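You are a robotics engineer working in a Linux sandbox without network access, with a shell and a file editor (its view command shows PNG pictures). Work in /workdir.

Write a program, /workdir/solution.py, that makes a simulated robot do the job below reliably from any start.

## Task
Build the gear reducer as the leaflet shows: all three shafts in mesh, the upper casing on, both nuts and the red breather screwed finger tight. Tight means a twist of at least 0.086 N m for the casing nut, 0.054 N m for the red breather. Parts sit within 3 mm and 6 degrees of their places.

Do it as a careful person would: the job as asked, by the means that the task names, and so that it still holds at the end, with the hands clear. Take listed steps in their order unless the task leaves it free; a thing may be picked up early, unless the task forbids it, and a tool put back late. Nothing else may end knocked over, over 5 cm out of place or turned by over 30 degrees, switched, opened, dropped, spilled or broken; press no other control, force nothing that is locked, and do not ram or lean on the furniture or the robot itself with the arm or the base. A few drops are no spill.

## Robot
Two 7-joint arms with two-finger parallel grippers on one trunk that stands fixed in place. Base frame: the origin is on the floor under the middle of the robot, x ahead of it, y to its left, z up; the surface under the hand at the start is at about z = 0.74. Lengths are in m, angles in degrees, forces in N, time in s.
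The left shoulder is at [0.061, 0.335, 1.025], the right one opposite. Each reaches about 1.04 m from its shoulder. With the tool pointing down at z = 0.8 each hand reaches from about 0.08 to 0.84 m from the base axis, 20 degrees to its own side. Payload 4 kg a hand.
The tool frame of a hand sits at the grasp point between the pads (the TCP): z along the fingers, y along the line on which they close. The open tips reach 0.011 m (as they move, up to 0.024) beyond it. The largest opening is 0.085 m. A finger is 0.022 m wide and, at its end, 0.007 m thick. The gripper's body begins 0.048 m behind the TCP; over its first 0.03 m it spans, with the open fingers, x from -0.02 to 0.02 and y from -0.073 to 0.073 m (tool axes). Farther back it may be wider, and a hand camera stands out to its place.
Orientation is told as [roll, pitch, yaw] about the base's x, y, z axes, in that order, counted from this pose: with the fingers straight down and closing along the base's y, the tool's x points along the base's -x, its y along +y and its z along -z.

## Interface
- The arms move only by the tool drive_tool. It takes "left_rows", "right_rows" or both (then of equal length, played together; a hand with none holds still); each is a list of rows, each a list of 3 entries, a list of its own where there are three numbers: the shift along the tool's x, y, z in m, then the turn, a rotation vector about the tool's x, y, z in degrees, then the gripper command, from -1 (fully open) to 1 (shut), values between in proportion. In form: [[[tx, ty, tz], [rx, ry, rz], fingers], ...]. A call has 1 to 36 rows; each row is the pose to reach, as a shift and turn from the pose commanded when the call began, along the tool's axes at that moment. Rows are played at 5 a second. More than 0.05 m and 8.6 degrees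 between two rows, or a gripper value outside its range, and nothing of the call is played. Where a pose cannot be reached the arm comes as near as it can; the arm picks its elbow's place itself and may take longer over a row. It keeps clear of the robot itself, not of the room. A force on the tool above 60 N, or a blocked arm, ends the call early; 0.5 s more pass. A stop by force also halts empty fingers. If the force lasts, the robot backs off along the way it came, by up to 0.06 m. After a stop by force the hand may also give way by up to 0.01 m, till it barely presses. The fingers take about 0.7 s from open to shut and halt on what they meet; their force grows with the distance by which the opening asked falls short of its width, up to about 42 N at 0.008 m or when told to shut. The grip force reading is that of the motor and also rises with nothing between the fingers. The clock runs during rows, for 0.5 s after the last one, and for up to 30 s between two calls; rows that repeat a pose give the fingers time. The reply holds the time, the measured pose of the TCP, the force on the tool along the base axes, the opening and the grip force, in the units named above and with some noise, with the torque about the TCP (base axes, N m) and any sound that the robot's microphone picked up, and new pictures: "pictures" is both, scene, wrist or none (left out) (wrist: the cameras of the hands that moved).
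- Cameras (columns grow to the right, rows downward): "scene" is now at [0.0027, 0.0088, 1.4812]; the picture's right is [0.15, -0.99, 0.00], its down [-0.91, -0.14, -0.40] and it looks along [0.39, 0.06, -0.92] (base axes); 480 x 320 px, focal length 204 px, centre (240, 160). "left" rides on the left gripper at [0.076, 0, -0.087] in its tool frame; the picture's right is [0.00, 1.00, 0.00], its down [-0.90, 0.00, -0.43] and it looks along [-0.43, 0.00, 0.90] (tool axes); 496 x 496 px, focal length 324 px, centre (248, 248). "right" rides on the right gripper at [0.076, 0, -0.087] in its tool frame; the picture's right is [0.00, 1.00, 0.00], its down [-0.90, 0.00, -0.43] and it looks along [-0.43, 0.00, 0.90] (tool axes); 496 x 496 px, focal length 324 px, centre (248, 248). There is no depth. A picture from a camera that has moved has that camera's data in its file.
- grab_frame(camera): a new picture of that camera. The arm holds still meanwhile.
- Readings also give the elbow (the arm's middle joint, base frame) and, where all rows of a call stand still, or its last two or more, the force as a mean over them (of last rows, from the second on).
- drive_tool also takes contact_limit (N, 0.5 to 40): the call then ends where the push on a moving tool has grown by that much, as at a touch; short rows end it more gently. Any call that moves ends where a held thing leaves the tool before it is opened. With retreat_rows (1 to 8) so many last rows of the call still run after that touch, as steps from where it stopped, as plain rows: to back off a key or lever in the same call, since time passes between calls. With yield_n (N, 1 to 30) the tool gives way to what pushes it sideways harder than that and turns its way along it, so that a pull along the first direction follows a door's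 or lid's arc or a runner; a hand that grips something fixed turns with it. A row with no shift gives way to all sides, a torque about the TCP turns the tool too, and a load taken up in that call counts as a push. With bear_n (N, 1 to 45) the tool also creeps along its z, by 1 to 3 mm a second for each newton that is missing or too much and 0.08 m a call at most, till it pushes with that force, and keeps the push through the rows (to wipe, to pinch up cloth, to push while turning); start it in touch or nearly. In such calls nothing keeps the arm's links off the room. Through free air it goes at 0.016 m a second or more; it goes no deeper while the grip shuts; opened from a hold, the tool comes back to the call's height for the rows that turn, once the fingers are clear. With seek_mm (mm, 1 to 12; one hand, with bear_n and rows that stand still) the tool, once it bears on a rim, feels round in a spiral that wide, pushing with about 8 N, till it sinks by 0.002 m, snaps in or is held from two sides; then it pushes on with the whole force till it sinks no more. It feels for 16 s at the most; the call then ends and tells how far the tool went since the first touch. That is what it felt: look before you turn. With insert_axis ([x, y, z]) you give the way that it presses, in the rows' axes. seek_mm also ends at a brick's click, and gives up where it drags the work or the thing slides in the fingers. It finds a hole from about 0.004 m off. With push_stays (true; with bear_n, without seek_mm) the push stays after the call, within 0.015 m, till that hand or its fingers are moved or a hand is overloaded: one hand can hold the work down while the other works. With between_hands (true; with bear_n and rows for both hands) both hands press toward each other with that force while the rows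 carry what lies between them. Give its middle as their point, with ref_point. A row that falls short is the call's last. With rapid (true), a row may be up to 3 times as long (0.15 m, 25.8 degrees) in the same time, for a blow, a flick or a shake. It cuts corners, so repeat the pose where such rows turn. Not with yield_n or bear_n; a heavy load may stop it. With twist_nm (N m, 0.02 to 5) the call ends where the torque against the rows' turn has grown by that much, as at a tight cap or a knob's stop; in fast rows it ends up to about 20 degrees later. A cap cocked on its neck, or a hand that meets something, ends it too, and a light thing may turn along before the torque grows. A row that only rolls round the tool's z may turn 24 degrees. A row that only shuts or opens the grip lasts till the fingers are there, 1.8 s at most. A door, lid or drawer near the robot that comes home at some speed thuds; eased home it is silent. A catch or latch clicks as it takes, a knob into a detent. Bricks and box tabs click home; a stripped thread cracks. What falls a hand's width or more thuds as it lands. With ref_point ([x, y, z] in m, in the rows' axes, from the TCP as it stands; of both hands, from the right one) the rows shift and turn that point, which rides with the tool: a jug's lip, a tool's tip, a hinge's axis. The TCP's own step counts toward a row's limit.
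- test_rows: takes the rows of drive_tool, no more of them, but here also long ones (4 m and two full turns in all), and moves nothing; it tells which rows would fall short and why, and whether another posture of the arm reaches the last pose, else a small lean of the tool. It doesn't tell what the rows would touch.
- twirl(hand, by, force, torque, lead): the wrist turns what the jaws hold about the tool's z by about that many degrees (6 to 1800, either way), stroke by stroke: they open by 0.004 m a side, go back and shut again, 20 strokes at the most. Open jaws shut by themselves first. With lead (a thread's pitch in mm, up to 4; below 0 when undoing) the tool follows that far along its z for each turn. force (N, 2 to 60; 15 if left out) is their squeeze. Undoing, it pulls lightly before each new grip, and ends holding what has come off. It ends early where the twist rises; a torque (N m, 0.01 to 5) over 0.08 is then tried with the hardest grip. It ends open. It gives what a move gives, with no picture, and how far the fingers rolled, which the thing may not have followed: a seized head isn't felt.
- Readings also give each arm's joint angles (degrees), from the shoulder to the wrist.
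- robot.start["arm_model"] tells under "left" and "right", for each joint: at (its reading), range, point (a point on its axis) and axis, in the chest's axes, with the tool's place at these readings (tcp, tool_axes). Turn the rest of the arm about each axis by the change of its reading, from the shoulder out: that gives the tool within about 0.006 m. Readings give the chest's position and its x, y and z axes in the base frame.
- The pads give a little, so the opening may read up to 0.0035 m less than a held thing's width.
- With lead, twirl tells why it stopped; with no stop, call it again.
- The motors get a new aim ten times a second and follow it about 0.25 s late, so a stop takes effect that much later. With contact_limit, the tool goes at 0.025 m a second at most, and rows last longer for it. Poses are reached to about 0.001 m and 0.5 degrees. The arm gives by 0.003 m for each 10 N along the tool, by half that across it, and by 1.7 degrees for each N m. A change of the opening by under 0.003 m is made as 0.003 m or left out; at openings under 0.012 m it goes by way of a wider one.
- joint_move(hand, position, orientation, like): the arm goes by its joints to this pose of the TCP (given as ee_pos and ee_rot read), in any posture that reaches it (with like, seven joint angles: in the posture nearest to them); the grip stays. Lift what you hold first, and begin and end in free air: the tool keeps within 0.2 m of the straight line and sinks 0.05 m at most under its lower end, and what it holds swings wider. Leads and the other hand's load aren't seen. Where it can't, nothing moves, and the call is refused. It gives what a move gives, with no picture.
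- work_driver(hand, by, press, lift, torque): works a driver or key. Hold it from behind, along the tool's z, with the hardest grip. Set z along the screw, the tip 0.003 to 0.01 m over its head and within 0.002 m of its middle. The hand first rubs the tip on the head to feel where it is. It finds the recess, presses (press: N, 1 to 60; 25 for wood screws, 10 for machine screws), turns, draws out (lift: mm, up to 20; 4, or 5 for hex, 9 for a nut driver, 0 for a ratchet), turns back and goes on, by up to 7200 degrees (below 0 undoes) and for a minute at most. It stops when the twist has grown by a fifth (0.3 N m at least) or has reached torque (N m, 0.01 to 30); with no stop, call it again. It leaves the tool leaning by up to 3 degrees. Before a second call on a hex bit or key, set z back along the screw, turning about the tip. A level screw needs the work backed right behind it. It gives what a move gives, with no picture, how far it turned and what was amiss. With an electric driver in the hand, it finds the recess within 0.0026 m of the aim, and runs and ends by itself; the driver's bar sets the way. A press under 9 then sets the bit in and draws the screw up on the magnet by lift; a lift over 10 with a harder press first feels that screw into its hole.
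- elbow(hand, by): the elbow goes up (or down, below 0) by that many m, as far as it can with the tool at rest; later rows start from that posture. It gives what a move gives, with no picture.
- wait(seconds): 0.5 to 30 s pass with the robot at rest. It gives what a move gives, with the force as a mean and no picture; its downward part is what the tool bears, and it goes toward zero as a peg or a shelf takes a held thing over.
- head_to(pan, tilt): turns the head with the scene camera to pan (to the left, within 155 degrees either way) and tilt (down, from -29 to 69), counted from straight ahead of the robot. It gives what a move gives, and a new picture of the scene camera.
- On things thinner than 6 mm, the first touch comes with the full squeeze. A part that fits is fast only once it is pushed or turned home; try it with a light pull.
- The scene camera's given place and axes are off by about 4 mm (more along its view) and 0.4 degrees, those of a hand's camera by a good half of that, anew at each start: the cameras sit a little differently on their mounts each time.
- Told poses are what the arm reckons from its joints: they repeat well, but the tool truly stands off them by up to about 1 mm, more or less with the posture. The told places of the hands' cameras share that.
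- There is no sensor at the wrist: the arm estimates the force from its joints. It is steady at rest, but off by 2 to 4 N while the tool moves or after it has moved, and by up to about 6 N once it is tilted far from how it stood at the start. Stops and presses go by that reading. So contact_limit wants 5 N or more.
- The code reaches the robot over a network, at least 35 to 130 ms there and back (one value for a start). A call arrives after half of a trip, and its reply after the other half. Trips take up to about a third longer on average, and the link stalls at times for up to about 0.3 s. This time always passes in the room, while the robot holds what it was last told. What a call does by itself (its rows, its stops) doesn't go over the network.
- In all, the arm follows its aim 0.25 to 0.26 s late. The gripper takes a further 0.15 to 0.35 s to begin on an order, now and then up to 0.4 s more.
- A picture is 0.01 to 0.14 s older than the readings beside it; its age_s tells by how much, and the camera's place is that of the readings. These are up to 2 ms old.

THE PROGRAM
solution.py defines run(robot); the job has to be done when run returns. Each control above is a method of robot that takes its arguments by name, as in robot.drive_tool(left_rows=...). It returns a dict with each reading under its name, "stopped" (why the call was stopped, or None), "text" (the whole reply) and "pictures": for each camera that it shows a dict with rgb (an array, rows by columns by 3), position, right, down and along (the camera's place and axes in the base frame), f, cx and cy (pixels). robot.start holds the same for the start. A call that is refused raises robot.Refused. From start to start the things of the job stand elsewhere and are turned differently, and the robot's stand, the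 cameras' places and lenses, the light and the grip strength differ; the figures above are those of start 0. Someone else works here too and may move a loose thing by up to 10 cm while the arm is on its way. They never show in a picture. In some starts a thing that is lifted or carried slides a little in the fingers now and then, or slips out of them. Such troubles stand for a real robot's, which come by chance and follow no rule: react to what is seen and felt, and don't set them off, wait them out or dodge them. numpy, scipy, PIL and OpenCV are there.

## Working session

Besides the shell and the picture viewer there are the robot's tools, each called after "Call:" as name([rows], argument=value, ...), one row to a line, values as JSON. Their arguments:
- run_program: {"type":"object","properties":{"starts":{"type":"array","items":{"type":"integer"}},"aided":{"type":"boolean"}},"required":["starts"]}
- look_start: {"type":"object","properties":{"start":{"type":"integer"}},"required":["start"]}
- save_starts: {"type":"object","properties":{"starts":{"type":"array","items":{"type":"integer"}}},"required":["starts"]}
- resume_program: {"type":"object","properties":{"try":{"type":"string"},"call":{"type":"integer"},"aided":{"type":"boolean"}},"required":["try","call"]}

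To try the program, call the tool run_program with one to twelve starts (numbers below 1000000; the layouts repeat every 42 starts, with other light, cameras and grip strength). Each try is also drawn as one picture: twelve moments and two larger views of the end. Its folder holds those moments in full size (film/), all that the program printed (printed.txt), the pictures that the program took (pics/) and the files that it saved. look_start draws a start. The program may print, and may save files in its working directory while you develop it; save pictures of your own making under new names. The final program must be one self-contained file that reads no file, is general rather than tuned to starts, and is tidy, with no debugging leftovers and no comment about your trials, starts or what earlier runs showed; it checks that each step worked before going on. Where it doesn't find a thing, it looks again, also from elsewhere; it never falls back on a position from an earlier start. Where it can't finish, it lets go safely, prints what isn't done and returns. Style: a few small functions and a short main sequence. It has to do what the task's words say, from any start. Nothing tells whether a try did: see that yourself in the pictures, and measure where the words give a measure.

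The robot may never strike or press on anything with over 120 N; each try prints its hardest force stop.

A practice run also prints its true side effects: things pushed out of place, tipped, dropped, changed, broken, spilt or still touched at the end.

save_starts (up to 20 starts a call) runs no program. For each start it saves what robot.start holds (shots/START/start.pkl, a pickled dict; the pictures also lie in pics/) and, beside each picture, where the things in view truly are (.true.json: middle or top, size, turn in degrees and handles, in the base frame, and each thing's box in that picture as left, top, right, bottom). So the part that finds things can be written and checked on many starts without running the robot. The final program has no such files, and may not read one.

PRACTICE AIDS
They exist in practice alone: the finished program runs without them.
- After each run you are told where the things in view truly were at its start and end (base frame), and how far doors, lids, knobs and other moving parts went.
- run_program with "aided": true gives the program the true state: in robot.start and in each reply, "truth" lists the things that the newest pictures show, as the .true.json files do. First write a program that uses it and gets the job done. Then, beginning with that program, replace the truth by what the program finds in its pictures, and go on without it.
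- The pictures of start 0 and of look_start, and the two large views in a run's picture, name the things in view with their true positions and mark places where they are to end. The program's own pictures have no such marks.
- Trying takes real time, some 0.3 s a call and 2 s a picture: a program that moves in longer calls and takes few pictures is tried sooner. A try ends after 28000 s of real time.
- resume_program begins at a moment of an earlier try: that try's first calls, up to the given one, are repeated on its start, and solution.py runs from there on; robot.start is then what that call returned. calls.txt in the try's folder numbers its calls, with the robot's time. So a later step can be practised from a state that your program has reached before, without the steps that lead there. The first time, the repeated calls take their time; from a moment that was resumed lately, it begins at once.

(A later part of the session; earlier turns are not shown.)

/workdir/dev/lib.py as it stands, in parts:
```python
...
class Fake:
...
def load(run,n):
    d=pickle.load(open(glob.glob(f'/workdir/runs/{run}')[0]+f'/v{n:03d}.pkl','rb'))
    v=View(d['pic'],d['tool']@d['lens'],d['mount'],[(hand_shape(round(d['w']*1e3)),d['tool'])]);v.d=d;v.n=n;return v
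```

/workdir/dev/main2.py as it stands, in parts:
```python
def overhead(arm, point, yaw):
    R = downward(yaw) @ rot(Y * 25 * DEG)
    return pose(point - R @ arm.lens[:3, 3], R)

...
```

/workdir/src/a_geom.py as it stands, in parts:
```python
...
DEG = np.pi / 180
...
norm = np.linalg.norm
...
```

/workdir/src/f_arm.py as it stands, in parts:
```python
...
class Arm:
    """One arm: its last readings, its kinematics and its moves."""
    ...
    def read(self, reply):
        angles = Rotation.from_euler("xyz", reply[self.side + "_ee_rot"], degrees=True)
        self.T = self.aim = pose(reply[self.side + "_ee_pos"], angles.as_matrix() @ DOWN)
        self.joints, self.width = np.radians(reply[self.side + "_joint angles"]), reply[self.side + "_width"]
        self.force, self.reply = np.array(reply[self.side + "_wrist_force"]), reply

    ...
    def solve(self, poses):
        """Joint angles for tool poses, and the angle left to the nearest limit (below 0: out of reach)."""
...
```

```bash
cd /workdir && cat src/h_steps.py dev/main2.py dev/hooks.py dev/aided.py dev/lib.py dev/build.py
```

```text
# ---------------------------------------------------------------- the job

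SEEN = 0.3


class Job:
    """The robot and what is known of the bench."""

    def __init__(self, robot):
        self.robot, self.arms = robot, [Arm(robot, side) for side in ("left", "right")]
        self.lower, self.upper = Part("lower casing", LOWER), Part("upper casing", UPPER)
        self.shafts = {key: Part(name, SHAFTS[key], period * DEG) for key, name, period in (
            ("output", "output shaft", 15), ("counter", "countershaft", 30), ("pinion", "pinion shaft", 30))}
        self.nuts = [Part("casing nut", NUT, 60 * DEG) for _ in STUDS]
        self.breather = Part("red breather", BREATHER, 60 * DEG)
        self.block, self.rest = Part("plug block", BLOCK), Part("shaft rest", REST)
        self.parts = [self.lower, self.upper, self.rest, self.block, *self.shafts.values(), self.breather, *self.nuts]

    def obstacles(self, but=None):
        return [(part.shape, part.T) for part in self.parts if part is not but and part.T is not None]


def park(job, arm):
    if arm.T[1, 3] * arm.sign < 0.55:
        travel(job, arm, pose((0.35, 0.62 * arm.sign, 0.98), downward(arm.sign * 90 * DEG)))


def take_turn(job, arm):
    for other in job.arms:
        if other is not arm:
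            park(job, other)


def calibrate(job, arm):
    """Finds how the camera truly sits on the hand, by looking at the lower casing from several sides."""
    take_turn(job, arm)
    middle, views = job.lower.T[:3, 3] - Z * 0.012, []
    for yaw in (0, 90, 180):
        for pitch in (15, -15):
            R = downward(arm.sign * yaw * DEG) @ rot(Y * pitch * DEG)
            stands = [arm.facing(middle - unit(middle - arm.pivots[0]) * (1, 1, 0) * back, R, 0.22)
                      for back in (0, 0.02, 0.04, 0.06)]
            for stand in [T for T, room in zip(stands, arm.solve(stands)[1]) if room > 0][:1]:
                travel(job, arm, stand)
                views.append(arm.picture())
    arm.mount, job.lower.T, score = fit_mount(views, job.lower.T)
    if score < SEEN:
        raise Failed("the lower casing was not made out")


def lock_on(part, T, views, slack=FREE, **options):
    """refine, tried from several turns of the part about its axis."""
    spins = np.arange(0, part.period, 5 * DEG if part.period < 1 else 20 * DEG) if part.period else [0]
    tries = [refine(part.shape, T @ pose(R=rot(Z * spin)), views, slack, **options) for spin in spins]
    return max(tries, key=lambda result: result[1].mean())


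def inspect(job, arm, part, grip):
    """Two close looks at a part on the way to a grip; they must agree."""
    travel(job, arm, lookout(grip))
    views = [arm.picture()]
    arm.go(backed(grip, HOVER))
    views.append(arm.picture())
    T, scores = lock_on(part, part.T, views, sigmas=(7, 5, 4, 3, 2, 1.5, 1, 1), others=job.obstacles(part))
    if part.shape in (NUT, BREATHER, BLOCK) and T[2, 2] > 0.97:
        T, scores = refine(part.shape, levelled(T), views, LEVEL, others=job.obstacles(part))
    if scores.min() < SEEN:
        raise Failed(f"the {part.name} is not where it was")
    part.T = T


def pick(job, arm, part, grip, grips):
    """Takes the part and lifts it a little; gives its pose in the hand."""
    take_turn(job, arm)
    arm.opening = OPEN
    inspect(job, arm, part, grip.T)
    grip = min(grips(part.T), key=lambda new: gap(new.T, grip.T)[1])
    arm.opening = grip.width + PLAY
    arm.go(backed(grip.T, 0.02))
    if arm.feel(grip.T) > 2 * MM:
        raise Failed(f"the fingers met something on the way to the {part.name}")
    arm.fingers(0)
    if abs(arm.width - grip.width + 1.5 * MM) > 3.5 * MM:
        raise Failed(f"the fingers missed the {part.name}")
    held = inv(arm.T) @ part.T
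    arm.go(shifted(arm.T, Z * 0.02), step=0.01)
    return in_hand(job, arm, part, held, arm.picture())


def in_hand(job, arm, part, held, view):
    """Where the part now sits in the hand."""
    T, scores = refine(part.shape, arm.T @ held, [view], (3, 0.5, 3, 2, 10, 2), (7, 5, 4, 3, 2, 1.5, 1, 1),
                       axes=arm.T[:3, :3])
    if scores[0] < SEEN:
        raise Failed(f"the {part.name} has shifted in the fingers")
    return inv(arm.T) @ T


def aim(job, arm, part, held, base):
    """From above the goal: where the part sits in the hand, and where its base is as this arm sees it."""
    view = arm.picture()
    held = in_hand(job, arm, part, held, view)
    others = [(shape, T) for shape, T in job.obstacles(part) if shape is not base.shape]
    T, scores = refine(base.shape, base.T, [view], (2, 2, 0.1, 0.01, 0.01, 1), (3, 2, 1.5, 1, 1),
                       others + [(part.shape, arm.T @ held)])
    if scores[0] < SEEN:
        raise Failed(f"the {base.name} is not where it was")
    return held, T


def release(arm, width):
    arm.fingers(width + PLAY)
    arm.go(backed(arm.T, HOVER), step=0.015)


# ---------------------------------------------------------------- shafts

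def bearing_grips(T):
    return pinches(T[:3, 3], T[:3, 2], 0.056, -5.5 * MM, (0, 15, -15, 30, -30))


def seat_of(key, casing):
    return casing @ pose((SEATS[key] * MM, 0, 0), rot(X * (90 if key == "output" else -90) * DEG))


def seat_shaft(job, key):
    part = job.shafts[key]
    plan = best_plan(job, part, part.T, bearing_grips(part.T), lambda held: most_upright(seat_of(key, job.lower.T), held))
    arm, grip, target = plan
    held = pick(job, arm, part, grip, bearing_grips)
    travel(job, arm, shifted(target, Z * 0.045), (part, held))
    held, casing = aim(job, arm, part, held, job.lower)
    target = most_upright(seat_of(key, casing), held)[0]
    arm.go(shifted(target, Z * 0.034), step=0.005)
    left = arm.feel(shifted(target, -Z * 2 * MM), 10, 2.5 * MM)
    part.T = arm.T @ held
    release(arm, grip.width)
    arm.opening = OPEN
    inspect(job, arm, part, target)
    print(key, 'left', left, (inv(seat_of(key, casing)) @ part.T)[:3, 2:].T.round(4))


# ---------------------------------------------------------------- upper casing

def hood_grips(T):
    return [grip for lean in (0, 10, -10, 20, -20)
            for grip in pinches(place(T, (0, 0, 0.02)), T[:3, 1], 0.048, -0.011 * np.sin(abs(lean) * DEG), (lean,))]


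def close_casing(job):
    part = job.upper
    arm, grip, target = best_plan(job, part, part.T, hood_grips(part.T), lambda held: spun(job.lower.T, held, [0]))
    held = pick(job, arm, part, grip, hood_grips)
    travel(job, arm, shifted(target, Z * 0.048), (part, held))
    held, casing = aim(job, arm, part, held, job.lower)
    target = casing @ inv(held)
    arm.go(shifted(target, Z * 0.036), step=0.004)
    arm.picture()
    left = arm.feel(shifted(target, -Z * 2 * MM), 10, 2.5 * MM)
    arm.picture()
    part.T = arm.T @ held
    release(arm, grip.width)
    arm.opening = OPEN
    inspect(job, arm, part, target)
    print('upper left', left, (inv(casing) @ part.T)[:3].T.round(4))


# ---------------------------------------------------------------- nuts

def nut_grips(T):
    return [grip for turn in (30, 90, 150)
            for grip in pinches(T[:3, 3], unit((T[:3, :3] @ rot(Z * turn * DEG) @ X) * (1, 1, 0)), 0.017, 2.5 * MM)]


def twirl(job, arm, by, torque):
    arm.read(job.robot.twirl(hand=arm.side, by=by, lead=1.5, torque=torque, force=20))
    arm.opening = arm.width


def screw_on(job, part, grips, base, start, torque):
    goal = lambda T: T @ pose(np.array(start) * MM)
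    arm, grip, target = best_plan(job, part, part.T, grips(part.T),
                                  lambda held: spun(goal(base.T), held, np.arange(12) * 30 * DEG))
    held = pick(job, arm, part, grip, grips)
    travel(job, arm, shifted(target, Z * 0.02), (part, held))
    held, under = aim(job, arm, part, held, base)
    target = shifted(target, goal(under)[:3, 3] - (target @ held)[:3, 3])
    arm.go(shifted(target, Z * 0.004), step=0.004)
    note('goal', _p(goal(under)), _p(target))
    arm.feel(shifted(target, -Z * 0.005), 6, MM)
    in_hand(job, arm, part, held, arm.picture())
    centre = (arm.T @ held)[:3, 3]
    arm.drive([turned(arm.aim, -Z * a * DEG, centre) for a in range(0, 151, 10)], bear_n=5)
    in_hand(job, arm, part, held, arm.picture())
    for by in (720, 1800):
        twirl(job, arm, by, torque)
        arm.picture()
    for t in (torque, 0.3, 0.5, 0.8):
        twirl(job, arm, 60, t)
        arm.picture()
    release(arm, 0.02)
    arm.picture()
    part.T = goal(base.T)


# ---------------------------------------------------------------- breather

def cap_grips(T):
    across = unit(np.cross(Z, T[:3, 2]))
    return pinches(place(T, Z * 0.0105) - Z * 0.5 * MM, across, 0.02, 0, (45, -45))


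def head_grips(T):
    return [grip for turn in (30, 90, 150)
            for grip in pinches(T[:3, 3], unit((T[:3, :3] @ rot(Z * turn * DEG) @ X) * (1, 1, 0)), 0.02, -2.5 * MM)]


def stand_breather(job):
    part = job.breather
    arm, grip, target = best_plan(job, part, part.T, cap_grips(part.T),
                                  lambda held: spun(job.block.T, held, np.arange(24) * 15 * DEG))
    take_turn(job, arm)
    spin = (target @ inv(grip.T) @ part.T)[:3, :3]
    inspect(job, arm, job.block, pose(job.block.T[:3, 3] + Z * 0.02, downward(lean_and_yaw(target[:3, :3])[1])))
    held = pick(job, arm, part, grip, cap_grips)
    travel(job, arm, shifted(target, Z * 0.025), (part, held))
    held, block = aim(job, arm, part, held, job.block)
    target = levelled(pose(block[:3, 3], (arm.T @ held)[:3, :3])) @ inv(held)
    arm.go(shifted(target, Z * 0.01), step=0.004)
    in_hand(job, arm, part, held, arm.picture())
    arm.feel(shifted(target, Z * 0.5 * MM), 6, MM)
    in_hand(job, arm, part, held, arm.picture())
    part.T = arm.T @ held
    release(arm, 0.02)

def overhead(arm, point, yaw):
    R = downward(yaw) @ rot(Y * 25 * DEG)
    return pose(point - R @ arm.lens[:3, 3], R)

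def run(robot):
    job = Job(robot); tr = truths(robot, job)
    for arm in job.arms:
        take_turn(job, arm)
        for x, y in ((0.35, 0.14), (0.63, 0.14), (0.63, 0.36), (0.63, 0.58), (0.35, 0.58), (0.35, 0.36)):
            try:
                travel(job, arm, overhead(arm, np.array((x, y * arm.sign, 1.08)), arm.sign * 90 * DEG))
            except Failed as e: print(x, y, e)
            arm.picture()
        try: calibrate(job, arm)
        except Failed as e: print(e)
    save(job, 'cal')

import pickle, time, os
LOG = {'n': 0, 'q': []}
def _f(v, k=1e3, d=1): return np.round(np.asarray(v) * k, d).tolist()
_pic = Arm.picture
def _picture(self):
    v = _pic(self); LOG['n'] += 1; v.n = LOG['n']
    pickle.dump(dict(pic={k: x for k, x in self.reply['pictures'][self.side].items()}, tool=self.T, lens=self.lens, mount=self.mount, w=self.width, side=self.side, truth=self.reply.get('truth')), open(f"v{v.n:03d}.pkl", 'wb'))
    return v
Arm.picture = _picture
_read = Arm.read
def _rd(self, reply):
    _read(self, reply); LOG['q'].append((self.side, self.T, self.joints))
    if reply.get('truth'): LOG.setdefault('truth', {}).update({t['name']: t for t in reply['truth']})
    extra = reply['text'].split('clock')[0].strip() + ' '.join(reply['text'].split('head pan, tilt')[-1].split('\n')[1:])[:600].strip()
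    with open('log.txt', 'a') as f:
        print(f"{reply['clock']:.1f} {self.side[0]} p{_f(self.T[:3,3])} r{reply[self.side+'_ee_rot']} F{self.force.tolist()} M{reply[self.side+'_wrist_torque']} w{self.width*1e3:.1f} g{reply[self.side+'_grip_force']} q{_f(self.joints,1/DEG,0)} {(reply['stopped'] or '')[:110]} {reply.get('fingers rolled', '')} {' '.join(l for l in reply['text'].split(chr(10)) if 'sound' in l or 'heard' in l or 'short' in l)}", file=f)
Arm.read = _rd
def note(*a):
    with open('log.txt', 'a') as f: print('#', *a, file=f)
def _trace(name, show):
    fn = globals()[name]
    def w(*a, **k):
        t = time.process_time()
        try: r = fn(*a, **k)
        except Failed as e:
            note(name, 'FAILED', e); raise
        note(name, show(r, *a, **k), f'[{time.process_time()-t:.1f}s]'); return r
    globals()[name] = w
def _p(T): return f"{_f(T[:3,3])} z{_f(T[:3,2],1,3)} x{_f(T[:3,0],1,3)}"
_trace('lock_on', lambda r, part, T, views, *a, **k: f"{part.name} v{[v.n for v in views]} {_p(r[0])} moved {_f(r[0][:3,3]-T[:3,3])} s{_f(r[1],1,2)}")
_trace('in_hand', lambda r, job, arm, part, held, view: f"{part.name} v{view.n} {_p(r)} moved {_f(r[:3,3]-held[:3,3])} {_f(rotvec(r[:3,:3]@held[:3,:3].T),1/DEG)}")
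_trace('aim', lambda r, job, arm, part, held, base: f"base moved {_f(r[1][:3,3]-base.T[:3,3],d=2)} {_f(rotvec(r[1][:3,:3]@base.T[:3,:3].T),1/DEG,2)}")
_trace('fit_mount', lambda r, *a: f"{_f(r[0][:3,3],d=2)} {_f(rotvec(r[0][:3,:3]),1/DEG,2)} {_p(r[1])} s{r[2]:.2f}")
_trace('best_plan', lambda r, job, part, *a, **k: f"{part.name} " + (f"{r[0].side} grip {_p(r[1].T)} to {_p(r[2])}" if r else 'none'))

def seed(job, part, t):
    """pose hypotheses from the truth, settled with a look"""
    c, yaw, tilt = np.array(t['centre']), t['yaw'] * DEG, t['tilt'] * DEG
    R = rot(Z * yaw)
    if part.shape is REST: return [pose(c - Z * 0.018, R)]
    if part.shape is BLOCK: return [pose(c + Z * 0.006, R)]
    if part.shape is NUT: return [pose(c, R)]
    if part.shape is UPPER: return [pose(c - Z * 0.024, R @ rot(Z * k)) for k in (0, np.pi)]
    if part.shape is BREATHER:
        return [pose(c - a * 0.006, frame(np.cross(Z, a), a)) for a in [rot(Z * k * 30 * DEG) @ X for k in range(12)]]
    off = {'output shaft': 0.015, 'pinion shaft': 0.014, 'countershaft': 0}[part.name]
    A = [s * R @ rot(X * k * tilt) @ Y for s in BOTH for k in ((1,) if tilt < 0.05 else BOTH)]
    return [pose(c + a * off, frame(unit(np.cross(Z, a)), a)) for a in A]

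def truth_find(job, part, t, arm=None):
    H = seed(job, part, t); part.T = H[0]
    if part.shape in (REST, BLOCK): return
    c = np.array(t['centre'])
    for arm in sorted(job.arms, key=lambda a: -a.sign * c[1]):
        S = [arm.facing(c, downward(arm.sign * y * DEG), 0.25) for y in (90, 45, 135, 0, 180)]
        m = arm.solve(S)[1]
        if m.max() > 0: break
    take_turn(job, arm); travel(job, arm, S[int(m.argmax())]); v = arm.picture()
    new = [u for u in arm.reply['truth'] if u['name'] == part.name]
    if new: H = seed(job, part, min(new, key=lambda u: norm(u['centre'] - c)))
    r = max((refine(part.shape, T, [v], (3, 3, 1, 5, 5, 10), (5, 3, 2, 1.5, 1)) for T in H), key=lambda r: r[1][0])
    part.T = lock_on(part, r[0], [v], (3, 3, 1, 5, 5, 10))[0]

def truths(robot, job):
    T = list(robot.start['truth']); out = {}
    for part in job.parts[1:]:
        t = next((t for t in T if t['name'] == part.name), None)
        if t is None: print('no truth', part.name); continue
        T.remove(t); out[part] = t; part.T = seed(job, part, t)[0]
    job.lower.T = pose(job.block.T[:3, 3] * (1, 1, 0) + (0.035, 0.322, 0.794), rot(-Z * 90 * DEG))
    return out

def save(job, tag):
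    pickle.dump(([p.T for p in job.parts], [p.fitted for p in job.parts], [a.mount for a in job.arms], job.robot.start), open(f'state_{tag}.pkl', 'wb')); note('SAVED', tag)
    pickle.dump(LOG['q'], open('q.pkl', 'wb'))

def restore(robot, path):
    Ts, fitted, mounts, start = pickle.load(open(path, 'rb'))
    now = robot.start; robot.start = start
    job = Job(robot); tr = truths(robot, job)
    for p, T, f in zip(job.parts, Ts, fitted): p.T, p.fitted = T, f
    for a, m in zip(job.arms, mounts):
        a.mount = m; a.read(robot.wait(seconds=0.5)); a.opening = OPEN if a.width > 0.08 else a.width
    return job, tr
import glob,pickle,json,time
for _f in sorted(glob.glob('/workdir/src/*.py')): exec(compile(open(_f).read(),_f,'exec'))
def draw(v,items,sc=3,pad=12,size=None,gamma=1):
    U=[]
    for sh,T in items:
        i=v.edges_of(sh,T,[it for it in items if it[1] is not T]);U.append(v.pixels(place(T,sh.points[i])))
    U=np.vstack(U) if U else np.zeros((0,2))
    if len(U) and pad is not None: lo=np.maximum(U.min(0)-pad,0).astype(int);hi=np.minimum(U.max(0)+pad,v.size).astype(int)
    else: lo=np.zeros(2,int);hi=v.size
    if size: sc=size/max(hi-lo)
    im=cv2.resize(v.rgb[lo[1]:hi[1],lo[0]:hi[0],::-1],None,fx=sc,fy=sc,interpolation=cv2.INTER_CUBIC)
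    if gamma!=1: im=(255*(im/255.)**gamma).astype(np.uint8)
    for u in ((U-lo+0.5)*sc-0.5): cv2.circle(im,tuple((u*8).astype(int)),6,(255,0,255),-1,cv2.LINE_AA,3)
    return im
def tile(ims,cols,out='dev/m.png'):
    h=max(i.shape[0] for i in ims);w=max(i.shape[1] for i in ims)
    ims=[cv2.copyMakeBorder(i,0,h-i.shape[0],0,w-i.shape[1],0) for i in ims]
    while len(ims)%cols: ims.append(ims[0]*0)
    cv2.imwrite(out,np.vstack([np.hstack(ims[i:i+cols]) for i in range(0,len(ims),cols)]))
class Fake:
    def __init__(s,n): s.start=pickle.load(open(f'/workdir/shots/{n}/start.pkl','rb'))
def load(run,n):
    d=pickle.load(open(glob.glob(f'/workdir/runs/{run}')[0]+f'/v{n:03d}.pkl','rb'))
    v=View(d['pic'],d['tool']@d['lens'],d['mount'],[(hand_shape(round(d['w']*1e3)),d['tool'])]);v.d=d;v.n=n;return v
import sys,glob
parts=sorted(glob.glob('/workdir/src/*.py'))+sys.argv[1:]
open('/workdir/solution.py','w').write('\n'.join(open(f).read().rstrip('\n')+'\n' for f in parts))
```

```bash
cd /workdir && sed -i 's/(0.63, 0.58), (0.35, 0.58)/(0.57, 0.56), (0.35, 0.58)/' dev/main2.py && python3 dev/build.py dev/hooks.py dev/aided.py dev/main2.py && cat dev/vm.py && python3 - <<'E'
import json
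print(json.dumps(json.load(open('shots/0/pics/000_scene.true.json')),indent=0)[:2500].replace('\n',' '))
E
ls shots/0/pics
```

```text
import sys,glob,pickle,cv2,numpy as np
run=glob.glob('/workdir/runs/'+sys.argv[1]+'*')[0];cols=int(sys.argv[2]);sc=float(sys.argv[3]);crop=None;ims=[]
for a in sys.argv[4:]:
    if a.startswith('c'): crop=list(map(int,a[1:].split(',')));continue
    lo,hi=(a.split('-')*2)[:2] if '-' not in a else a.split('-')
    for n in range(int(lo),int(hi)+1):
        try: im=pickle.load(open(f'{run}/v{n:03d}.pkl','rb'))['pic']['rgb'][:,:,::-1].copy()
        except FileNotFoundError: continue
        if crop: im=im[crop[1]:crop[3],crop[0]:crop[2]]
        im=cv2.resize(im,None,fx=sc,fy=sc,interpolation=cv2.INTER_CUBIC if sc>1 else cv2.INTER_AREA)
        cv2.putText(im,str(n),(3,16),0,0.6,(0,255,255),2);ims.append(im)
h=max(i.shape[0] for i in ims);w=max(i.shape[1] for i in ims)
ims=[cv2.copyMakeBorder(i,0,h-i.shape[0],0,w-i.shape[1],0) for i in ims]
while len(ims)%cols: ims.append(ims[0]*0)
cv2.imwrite('/workdir/dev/m.png',np.vstack([np.hstack(ims[i:i+cols]) for i in range(0,len(ims),cols)]))
{ "time_s": 0.0, "things": [ { "name": "output shaft", "centre": [ 0.351, -0.072, 0.762 ], "size": [ 0.064, 0.086, 0.064 ], "yaw": 177.0, "tilt": 25, "foot_top_z": [ 0.715, 0.809 ], "box": [ 265, 145, 286, 162 ] }, { "name": "countershaft", "centre": [ 0.598, 0.087, 0.772 ], "size": [ 0.064, 0.057, 0.064 ], "yaw": -88.0, "tilt": 0, "foot_top_z": [ 0.74, 0.804 ], "box": [ 237, 91, 252, 106 ] }, { "name": "pinion shaft", "centre": [ 0.477, 0.337, 0.782 ], "size": [ 0.034, 0.084, 0.034 ], "yaw": -74.0, "tilt": 0, "foot_top_z": [ 0.764, 0.799 ], "box": [ 176, 103, 185, 122 ] }, { "name": "upper casing", "centre": [ 0.476, -0.258, 0.764 ], "size": [ 0.228, 0.066, 0.048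 ], "yaw": -11.0, "tilt": 0, "foot_top_z": [ 0.74, 0.788 ], "box": [ 311, 112, 334, 160 ] }, { "name": "casing nut", "centre": [ 0.507, -0.432, 0.745 ], "size": [ 0.02, 0.017, 0.01 ], "yaw": 153.0, "tilt": 0, "foot_top_z": [ 0.74, 0.75 ] }, { "name": "casing nut", "centre": [ 0.344, -0.405, 0.745 ], "size": [ 0.02, 0.017, 0.01 ], "yaw": -161.0, "tilt": 0, "foot_top_z": [ 0.74, 0.75 ] }, { "name": "red breather", "centre": [ 0.562, -0.348, 0.75 ], "size": [ 0.022, 0.02, 0.026 ], "yaw": -137.0, "tilt": 88, "foot_top_z": [ 0.739, 0.76 ], "box": [ 341, 118, 348, 124 ] }, { "name": "plug block", "centre": [ 0.445, -0.38, 0.746 ], "size": [ 0.05, 0.044, 0.012 ], "yaw": -90.0, "tilt": 0, "foot_top_z": [ 0.74, 0.752 ], "box": [ 347, 140, 362, 153 ] }, { "name": "shaft rest", "centre": [ 0.512, 0.265, 0.758 ], "size": [ 0.21, 0.068, 0.036 ], "yaw": -74.0, "tilt": 0, "foot_top_z": [ 0.74, 0.776 ], "box": [ 174, 101, 226, 123 ] }, { "name": "leaflet", "centre": [ 0.796, 0.038, 0.873 ], "size": [ 0.42, 0.193, 0.265 ], "yaw": -101.0, "tilt": 0, "foot_top_z": [ 0.74, 1.005 ], "box": [ 214, 0, 326, 97 ] } ] }
000_left.json
000_left.png
000_left.true.json
000_right.json
000_right.png
000_right.true.json
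000_scene.json
000_scene.png
000_scene.true.json
```

View /workdir/start0/pics/000_scene.png

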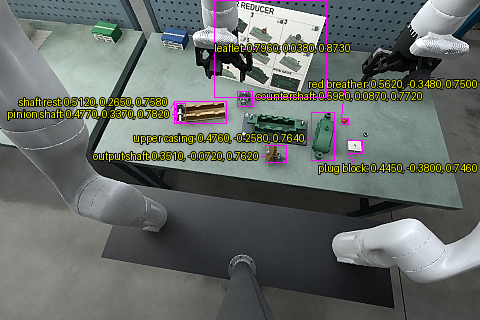

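```bash
cd /workdir && python3 - <<'E'
import json,glob,numpy as np
for s in range(30):
    th={}
    for f in glob.glob(f'shots/{s}/pics/*.true.json'):
        for t in json.load(open(f))['things']: th[(t['name'],tuple(t['centre']))]=t
    L=[t for t in th.values() if t['name']=='leaflet']
    oth=[(t['name'],t['centre']) for t in th.values() if t['name'] not in('leaflet','output shaft','countershaft','pinion shaft','upper casing','casing nut','red breather','plug block','shaft rest')]
    if L:
        t=L[0];c=np.array(t['centre'][:2]);a=np.radians(t['yaw']);u=np.array([np.cos(a),np.sin(a)]);n=np.array([-u[1],u[0]])
        cs=[c+i*u*.21+j*n*.0965 for i in(-1,1) for j in(-1,1)]
        d=[]
        for p in th.values():
            if p['name']!='leaflet':
                q=np.array(p['centre'][:2])-c; e=np.maximum(abs(np.array([q@u,q@n]))-(.21,.0965),0); d.append((round(float(np.linalg.norm(e)),3),p['name']))
        print(s,t['centre'],t['yaw'],t['size'],'minx',round(min(x[0] for x in cs),3),min(d),oth,len(th))
    else: print(s,None,oth,len(th))
E
```

```text
0 [0.796, 0.038, 0.873] -101.0 [0.42, 0.193, 0.265] minx 0.661 (0.107, 'countershaft') [] 10
1 None [] 9
2 [0.748, -0.165, 0.873] -78.0 [0.42, 0.193, 0.265] minx 0.61 (0.092, 'casing nut') [] 10
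3 None [] 8
4 [0.802, -0.168, 0.873] -82.0 [0.42, 0.193, 0.265] minx 0.677 (0.1, 'countershaft') [] 9
5 [0.882, -0.059, 0.873] -84.0 [0.42, 0.193, 0.265] minx 0.764 (0.104, 'shaft rest') [] 9
6 None [] 9
7 [0.834, 0.171, 0.873] -84.0 [0.42, 0.193, 0.265] minx 0.716 (0.118, 'countershaft') [] 10
8 None [] 9
9 None [] 9
10 [0.761, 0.048, 0.873] -91.0 [0.42, 0.193, 0.265] minx 0.661 (0.082, 'countershaft') [] 10
11 None [] 9
12 None [] 9
13 [0.833, 0.139, 0.873] -88.0 [0.42, 0.193, 0.265] minx 0.729 (0.058, 'casing nut') [] 10
14 None [] 9
15 [0.892, -0.033, 0.873] -84.0 [0.42, 0.193, 0.265] minx 0.774 (0.123, 'casing nut') [] 9
16 None [] 9
17 None [] 8
18 None [] 9
19 None [] 9
20 [0.762, -0.022, 0.873] -93.0 [0.42, 0.193, 0.265] minx 0.655 (0.088, 'output shaft') [] 10
21 None [] 9
22 [0.782, 0.172, 0.873] -95.0 [0.42, 0.193, 0.265] minx 0.668 (0.115, 'output shaft') [] 10
23 None [] 9
24 None [] 9
25 None [] 6
26 None [] 9
27 None [] 9
28 [0.775, 0.038, 0.873] -91.0 [0.42, 0.193, 0.265] minx 0.675 (0.08, 'red breather') [] 10
29 None [] 8
```

```bash
cd /workdir && python3 - <<'E'
import cv2,numpy as np
ims=[cv2.imread(f'shots/{s}/pics/000_scene.png') for s in range(12)]
ims=[cv2.resize(i[0:200,80:440],None,fx=1.4,fy=1.4,interpolation=cv2.INTER_CUBIC) for i in ims]
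cv2.imwrite('dev/m.png',np.vstack([np.hstack(ims[i:i+3]) for i in range(0,12,3)]))
E
```

```text
(no output)
```

View /workdir/dev/m.png

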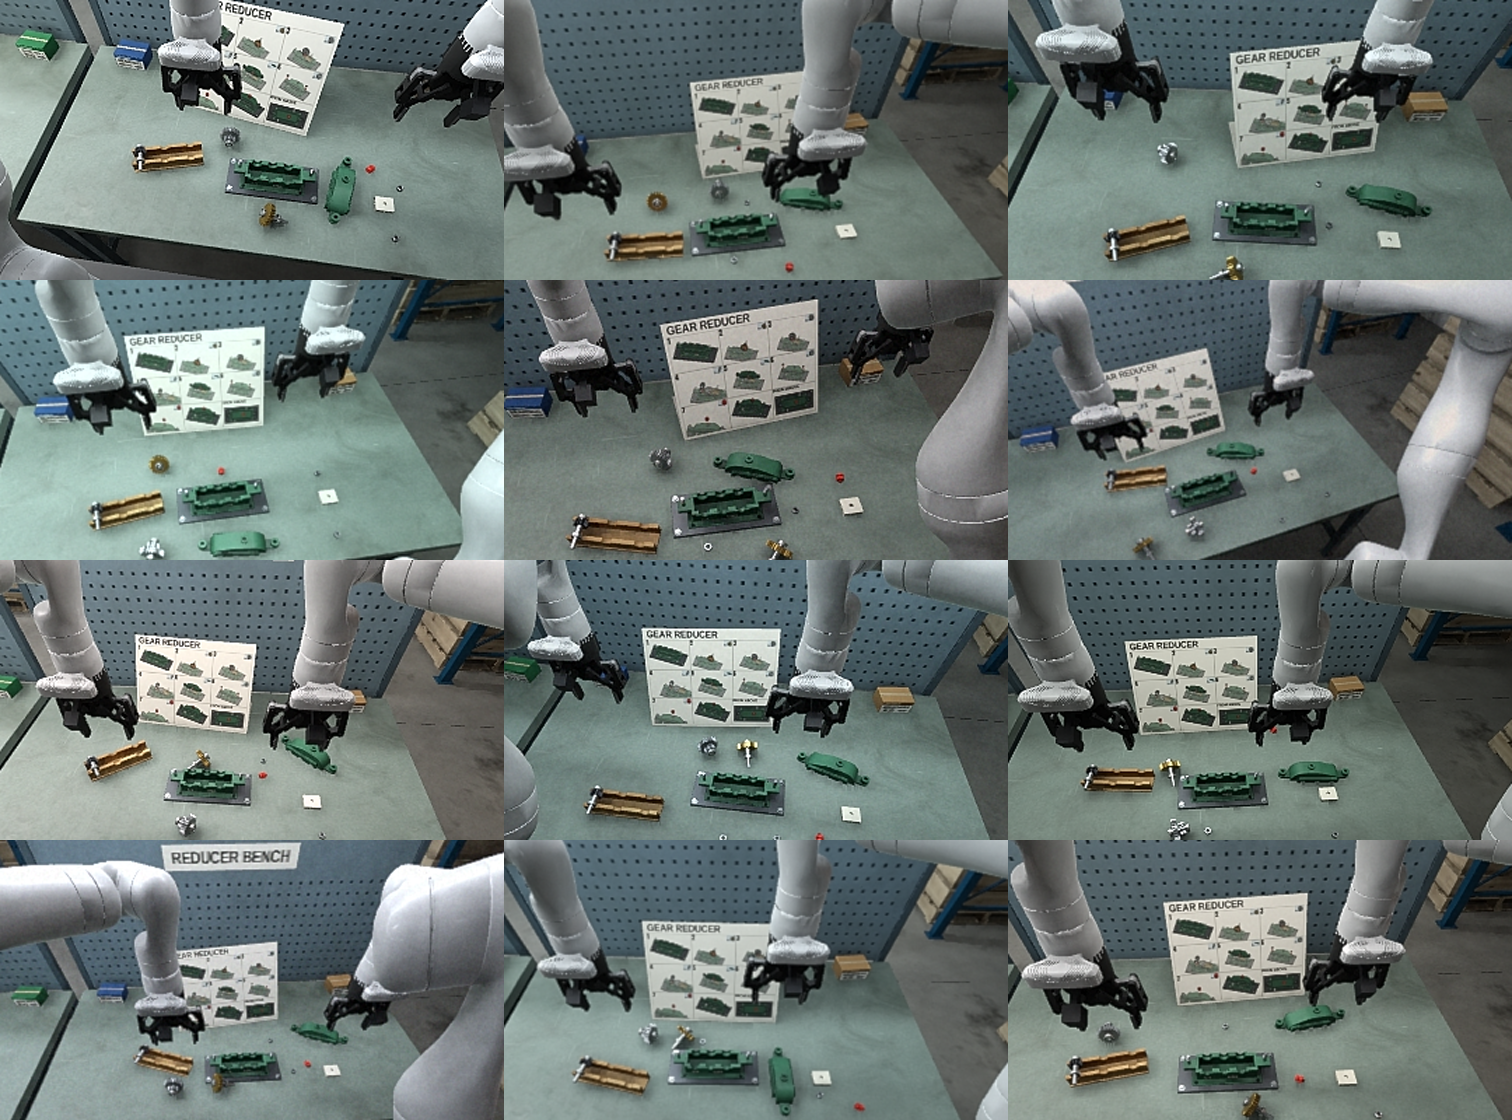

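```bash
cd /workdir && python3 - <<'E'
import re
s=open('dev/main2.py').read()
s=re.sub(r'for x, y in .*:', 'for x, y in ((0.38, 0.10), (0.58, 0.10), (0.58, 0.32), (0.55, 0.52), (0.38, 0.54), (0.38, 0.32)):', s)
open('dev/main2.py','w').write(s)
E
python3 dev/build.py dev/hooks.py dev/aided.py dev/main2.py; python3 - <<'E'
exec(open('/workdir/dev/lib.py').read())
exec(open('/workdir/dev/main2.py').read())
for n in (0,5):
  for side in('left','right'):
    a=Arm(Fake(n),side)
    P=[overhead(a,np.array((x,y*a.sign,1.08)),a.sign*90*DEG) for x,y in ((0.38, 0.10), (0.58, 0.10), (0.58, 0.32), (0.55, 0.52), (0.38, 0.54), (0.38, 0.32))]
    print(side,(a.solve(P)[1]/DEG).round(0), a.pivots[0])
E
```

```text
left [30. 52. 42. 26. 36. 34.] [0.0599 0.3301 0.8964]
right [30. 52. 42. 26. 36. 34.] [ 0.0599 -0.3299  0.8964]
left [30. 52. 42. 26. 36. 34.] [0.0601 0.33   0.8965]
right [30. 52. 43. 26. 36. 34.] [ 0.0601 -0.33    0.8965]
```

Call:
run_program(starts=[0,1,2,3,4,5,6,7,8,9], aided=true)

```text
start 0: the program ran to its end; ended at 98 s after 50 calls; force stops 0; side effects: none; picture: runs/012_start0/film.png
truly, at the start (base frame, m): output shaft middle [0.351, -0.072, 0.762], turned 177.0 degrees; countershaft middle [0.598, 0.087, 0.772], turned -88.0 degrees; pinion shaft middle [0.477, 0.337, 0.782], turned -74.0 degrees; upper casing middle [0.476, -0.258, 0.764], turned -11.0 degrees; casing nut middle [0.507, -0.432, 0.745], turned 153.0 degrees; casing nut middle [0.344, -0.405, 0.745], turned -161.0 degrees; red breather middle [0.562, -0.348, 0.75], turned -137.0 degrees; plug block middle [0.445, -0.38, 0.746], turned -90.0 degrees; shaft rest middle [0.512, 0.265, 0.758], turned -74.0 degrees; leaflet middle [0.796, 0.038, 0.873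], turned -101.0 degrees
truly, at the end (base frame, m): output shaft middle [0.351, -0.072, 0.762], turned 177.0 degrees; countershaft middle [0.598, 0.087, 0.772], turned -88.0 degrees; pinion shaft middle [0.477, 0.337, 0.782], turned -74.0 degrees; upper casing middle [0.476, -0.258, 0.764], turned -11.0 degrees; red breather middle [0.562, -0.348, 0.75], turned -137.0 degrees; leaflet middle [0.796, 0.038, 0.873], turned -101.0 degrees; shaft rest middle [0.512, 0.265, 0.758], turned -74.0 degrees; plug block middle [0.445, -0.38, 0.746], turned -90.0 degrees

start 1: the program ran to its end; ended at 97 s after 48 calls; force stops 0; side effects: none; picture: runs/012_start1/film.png
truly, at the start (base frame, m): output shaft middle [0.737, 0.12, 0.762], turned -88.0 degrees; countershaft middle [0.746, -0.076, 0.772], turned 89.0 degrees; pinion shaft middle [0.554, 0.232, 0.782], turned -93.0 degrees; upper casing middle [0.681, -0.349, 0.764], turned -109.0 degrees; casing nut middle [0.698, -0.16, 0.745], turned 109.0 degrees; casing nut middle [0.49, -0.089, 0.745], turned -19.0 degrees; red breather middle [0.445, -0.233, 0.75], turned 71.0 degrees; shaft rest middle [0.563, 0.153, 0.758], turned -93.0 degrees; plug block middle [0.545, -0.43, 0.746], turned -90.0 degrees
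truly, at the end (base frame, m): output shaft middle [0.737, 0.12, 0.762], turned -88.0 degrees; countershaft middle [0.746, -0.076, 0.772], turned 89.0 degrees; pinion shaft middle [0.554, 0.232, 0.782], turned -93.0 degrees; upper casing middle [0.681, -0.349, 0.764], turned -109.0 degrees; casing nut middle [0.698, -0.16, 0.745], turned 109.0 degrees; casing nut middle [0.49, -0.089, 0.745], turned -19.0 degrees; red breather middle [0.445, -0.233, 0.75], turned 71.0 degrees; shaft rest middle [0.563, 0.153, 0.758], turned -93.0 degrees; leaflet middle [0.939, -0.233, 0.873], turned -86.0 degrees; plug block middle [0.545, -0.43, 0.746], turned -90.0 degrees

start 2: the program ran to its end; ended at 97 s after 50 calls; force stops 0; side effects: none; picture: runs/012_start2/film.png
truly, at the start (base frame, m): output shaft middle [0.277, 0.034, 0.762], turned 15.0 degrees; countershaft middle [0.634, 0.23, 0.772], turned 151.0 degrees; pinion shaft middle [0.324, 0.311, 0.782], turned -71.0 degrees; upper casing middle [0.515, -0.397, 0.764], turned -106.0 degrees; casing nut middle [0.565, -0.213, 0.745], turned 37.0 degrees; casing nut middle [0.431, -0.23, 0.745], turned -63.0 degrees; red breather middle [0.251, -0.083, 0.75], turned -177.0 degrees; leaflet middle [0.748, -0.165, 0.873], turned -78.0 degrees; shaft rest middle [0.362, 0.242, 0.758], turned -71.0 degrees; plug block middle [0.395, -0.38, 0.746], turned -90.0 degrees
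truly, at the end (base frame, m): output shaft middle [0.277, 0.034, 0.762], turned 15.0 degrees; countershaft middle [0.634, 0.23, 0.772], turned 151.0 degrees; pinion shaft middle [0.324, 0.311, 0.782], turned -71.0 degrees; upper casing middle [0.515, -0.397, 0.764], turned -106.0 degrees; casing nut middle [0.431, -0.23, 0.745], turned -63.0 degrees; red breather middle [0.251, -0.083, 0.75], turned -177.0 degrees; leaflet middle [0.748, -0.165, 0.873], turned -78.0 degrees; shaft rest middle [0.362, 0.242, 0.758], turned -71.0 degrees; plug block middle [0.395, -0.38, 0.746], turned -90.0 degrees

start 3: the program ran to its end; ended at 97 s after 50 calls; force stops 0; side effects: none; picture: runs/012_start3/film.png
truly, at the start (base frame, m): output shaft middle [0.595, 0.126, 0.762], turned -80.0 degrees; countershaft middle [0.291, 0.148, 0.772], turned 77.0 degrees; pinion shaft middle [0.408, 0.299, 0.782], turned -82.0 degrees; upper casing middle [0.282, -0.085, 0.764], turned -96.0 degrees; casing nut middle [0.485, -0.375, 0.745], turned 68.0 degrees; red breather middle [0.537, -0.07, 0.75], turned -92.0 degrees; shaft rest middle [0.433, 0.224, 0.758], turned -82.0 degrees; plug block middle [0.395, -0.38, 0.746], turned -90.0 degrees
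truly, at the end (base frame, m): output shaft middle [0.595, 0.126, 0.762], turned -80.0 degrees; countershaft middle [0.291, 0.148, 0.772], turned 77.0 degrees; pinion shaft middle [0.408, 0.299, 0.782], turned -82.0 degrees; upper casing middle [0.282, -0.085, 0.764], turned -96.0 degrees; red breather middle [0.537, -0.07, 0.75], turned -92.0 degrees; shaft rest middle [0.433, 0.224, 0.758], turned -82.0 degrees; leaflet middle [0.818, -0.039, 0.873], turned -92.0 degrees; plug block middle [0.395, -0.38, 0.746], turned -90.0 degrees
no truth casing nut

start 4: the program ran to its end; ended at 102 s after 51 calls; force stops 0; side effects: none; picture: runs/012_start4/film.png
truly, at the start (base frame, m): output shaft middle [0.279, -0.153, 0.762], turned 49.0 degrees; countershaft middle [0.601, 0.091, 0.772], turned 58.0 degrees; pinion shaft middle [0.399, 0.294, 0.782], turned -104.0 degrees; upper casing middle [0.549, -0.153, 0.764], turned 70.0 degrees; casing nut middle [0.404, -0.237, 0.745], turned 83.0 degrees; red breather middle [0.481, -0.378, 0.75], turned 78.0 degrees; shaft rest middle [0.393, 0.215, 0.758], turned -104.0 degrees; plug block middle [0.395, -0.38, 0.746], turned -90.0 degrees; leaflet middle [0.802, -0.168, 0.873], turned -82.0 degrees
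truly, at the end (base frame, m): output shaft middle [0.279, -0.153, 0.762], turned 49.0 degrees; countershaft middle [0.601, 0.091, 0.772], turned 58.0 degrees; pinion shaft middle [0.399, 0.294, 0.782], turned -104.0 degrees; upper casing middle [0.549, -0.153, 0.764], turned 70.0 degrees; casing nut middle [0.334, -0.004, 0.745], turned 131.0 degrees; casing nut middle [0.404, -0.237, 0.745], turned 83.0 degrees; red breather middle [0.481, -0.378, 0.75], turned 78.0 degrees; shaft rest middle [0.393, 0.215, 0.758], turned -104.0 degrees; leaflet middle [0.802, -0.168, 0.873], turned -82.0 degrees; plug block middle [0.395, -0.38, 0.746], turned -90.0 degrees
no truth casing nut

start 5: the program ran to its end; ended at 100 s after 50 calls; force stops 0; side effects: none; picture: runs/012_start5/film.png
truly, at the start (base frame, m): output shaft middle [0.368, 0.117, 0.762], turned 112.0 degrees; countershaft middle [0.391, -0.035, 0.772], turned -165.0 degrees; pinion shaft middle [0.663, 0.189, 0.782], turned -100.0 degrees; upper casing middle [0.673, -0.274, 0.764], turned 70.0 degrees; casing nut middle [0.378, -0.512, 0.745], turned 19.0 degrees; red breather middle [0.559, -0.306, 0.75], turned -135.0 degrees; plug block middle [0.495, -0.43, 0.746], turned -90.0 degrees; shaft rest middle [0.663, 0.109, 0.758], turned -100.0 degrees; leaflet middle [0.882, -0.059, 0.873], turned -84.0 degrees
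truly, at the end (base frame, m): output shaft middle [0.368, 0.117, 0.762], turned 112.0 degrees; countershaft middle [0.391, -0.035, 0.772], turned -165.0 degrees; pinion shaft middle [0.663, 0.189, 0.782], turned -100.0 degrees; upper casing middle [0.673, -0.274, 0.764], turned 70.0 degrees; casing nut middle [0.338, -0.318, 0.745], turned -66.0 degrees; shaft rest middle [0.663, 0.109, 0.758], turned -100.0 degrees; leaflet middle [0.882, -0.059, 0.873], turned -84.0 degrees; plug block middle [0.495, -0.43, 0.746], turned -90.0 degrees
no truth casing nut

start 6: the program ran to its end; ended at 98 s after 48 calls; force stops 0; side effects: none; picture: runs/012_start6/film.png
truly, at the start (base frame, m): output shaft middle [0.667, 0.137, 0.762], turned 30.0 degrees; countershaft middle [0.425, 0.14, 0.772], turned 154.0 degrees; pinion shaft middle [0.608, 0.462, 0.782], turned -56.0 degrees; upper casing middle [0.747, -0.238, 0.764], turned -131.0 degrees; casing nut middle [0.431, -0.248, 0.745], turned 65.0 degrees; casing nut middle [0.705, -0.084, 0.745], turned -139.0 degrees; red breather middle [0.638, -0.082, 0.75], turned -160.0 degrees; plug block middle [0.545, -0.23, 0.746], turned -90.0 degrees; shaft rest middle [0.663, 0.406, 0.758], turned -56.0 degrees
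truly, at the end (base frame, m): output shaft middle [0.667, 0.137, 0.762], turned 30.0 degrees; countershaft middle [0.425, 0.14, 0.772], turned 154.0 degrees; pinion shaft middle [0.608, 0.462, 0.782], turned -56.0 degrees; casing nut middle [0.705, -0.084, 0.745], turned -139.0 degrees; red breather middle [0.638, -0.082, 0.75], turned -160.0 degrees; plug block middle [0.545, -0.23, 0.746], turned -90.0 degrees; shaft rest middle [0.663, 0.406, 0.758], turned -56.0 degrees; leaflet middle [0.952, 0.179, 0.873], turned -95.0 degrees

start 7: the program ran to its end; ended at 105 s after 51 calls; force stops 0; side effects: none; picture: runs/012_start7/film.png
truly, at the start (base frame, m): output shaft middle [0.616, 0.028, 0.762], turned 102.0 degrees; countershaft middle [0.62, 0.153, 0.772], turned -61.0 degrees; pinion shaft middle [0.38, 0.437, 0.782], turned -90.0 degrees; upper casing middle [0.601, -0.238, 0.764], turned -111.0 degrees; casing nut middle [0.329, 0.067, 0.745], turned 159.0 degrees; casing nut middle [0.346, -0.076, 0.745], turned 161.0 degrees; red breather middle [0.361, -0.189, 0.75], turned -94.0 degrees; shaft rest middle [0.393, 0.359, 0.758], turned -90.0 degrees; plug block middle [0.445, -0.28, 0.746], turned -90.0 degrees; leaflet middle [0.834, 0.171, 0.873], turned -84.0 degrees
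truly, at the end (base frame, m): output shaft middle [0.616, 0.028, 0.762], turned 102.0 degrees; countershaft middle [0.62, 0.153, 0.772], turned -61.0 degrees; pinion shaft middle [0.38, 0.437, 0.782], turned -90.0 degrees; upper casing middle [0.601, -0.238, 0.764], turned -111.0 degrees; casing nut middle [0.329, 0.067, 0.745], turned 159.0 degrees; casing nut middle [0.346, -0.076, 0.745], turned 161.0 degrees; red breather middle [0.361, -0.189, 0.75], turned -94.0 degrees; leaflet middle [0.834, 0.171, 0.873], turned -84.0 degrees; shaft rest middle [0.393, 0.359, 0.758], turned -90.0 degrees; plug block middle [0.445, -0.28, 0.746], turned -90.0 degrees

start 8: the program ran to its end; ended at 99 s after 50 calls; force stops 0; side effects: none; picture: runs/012_start8/film.png
truly, at the start (base frame, m): output shaft middle [0.592, 0.15, 0.762], turned 102.0 degrees; countershaft middle [0.388, 0.115, 0.772], turned 16.0 degrees; pinion shaft middle [0.575, 0.392, 0.782], turned -95.0 degrees; upper casing middle [0.576, -0.303, 0.764], turned 87.0 degrees; casing nut middle [0.392, 0.039, 0.745], turned 160.0 degrees; casing nut middle [0.36, -0.317, 0.745], turned -119.0 degrees; red breather middle [0.777, -0.204, 0.75], turned 131.0 degrees; plug block middle [0.495, -0.33, 0.746], turned -90.0 degrees; shaft rest middle [0.582, 0.313, 0.758], turned -95.0 degrees
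truly, at the end (base frame, m): output shaft middle [0.592, 0.15, 0.762], turned 102.0 degrees; countershaft middle [0.388, 0.115, 0.772], turned 16.0 degrees; pinion shaft middle [0.575, 0.392, 0.782], turned -95.0 degrees; upper casing middle [0.576, -0.303, 0.764], turned 87.0 degrees; casing nut middle [0.392, 0.039, 0.745], turned 160.0 degrees; leaflet middle [0.888, 0.065, 0.873], turned -89.0 degrees; shaft rest middle [0.582, 0.313, 0.758], turned -95.0 degrees; plug block middle [0.495, -0.33, 0.746], turned -90.0 degrees

start 9: the program ran to its end; ended at 104 s after 49 calls; force stops 0; side effects: none; picture: runs/012_start9/film.png
truly, at the start (base frame, m): output shaft middle [0.504, -0.035, 0.762], turned -171.0 degrees; countershaft middle [0.494, 0.132, 0.772], turned -96.0 degrees; pinion shaft middle [0.636, 0.256, 0.782], turned -110.0 degrees; upper casing middle [0.729, -0.436, 0.764], turned 67.0 degrees; casing nut middle [0.708, -0.235, 0.745], turned 26.0 degrees; casing nut middle [0.552, -0.293, 0.745], turned -43.0 degrees; red breather middle [0.581, -0.35, 0.75], turned -69.0 degrees; plug block middle [0.545, -0.43, 0.746], turned -90.0 degrees; shaft rest middle [0.622, 0.178, 0.758], turned -110.0 degrees
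truly, at the end (base frame, m): output shaft middle [0.504, -0.035, 0.762], turned -171.0 degrees; countershaft middle [0.494, 0.132, 0.772], turned -96.0 degrees; pinion shaft middle [0.636, 0.256, 0.782], turned -110.0 degrees; upper casing middle [0.729, -0.436, 0.764], turned 67.0 degrees; casing nut middle [0.708, -0.235, 0.745], turned 26.0 degrees; casing nut middle [0.552, -0.293, 0.745], turned -43.0 degrees; leaflet middle [0.903, -0.069, 0.873], turned -83.0 degrees; shaft rest middle [0.622, 0.178, 0.758], turned -110.0 degrees; plug block middle [0.545, -0.43, 0.746], turned -90.0 degrees
```

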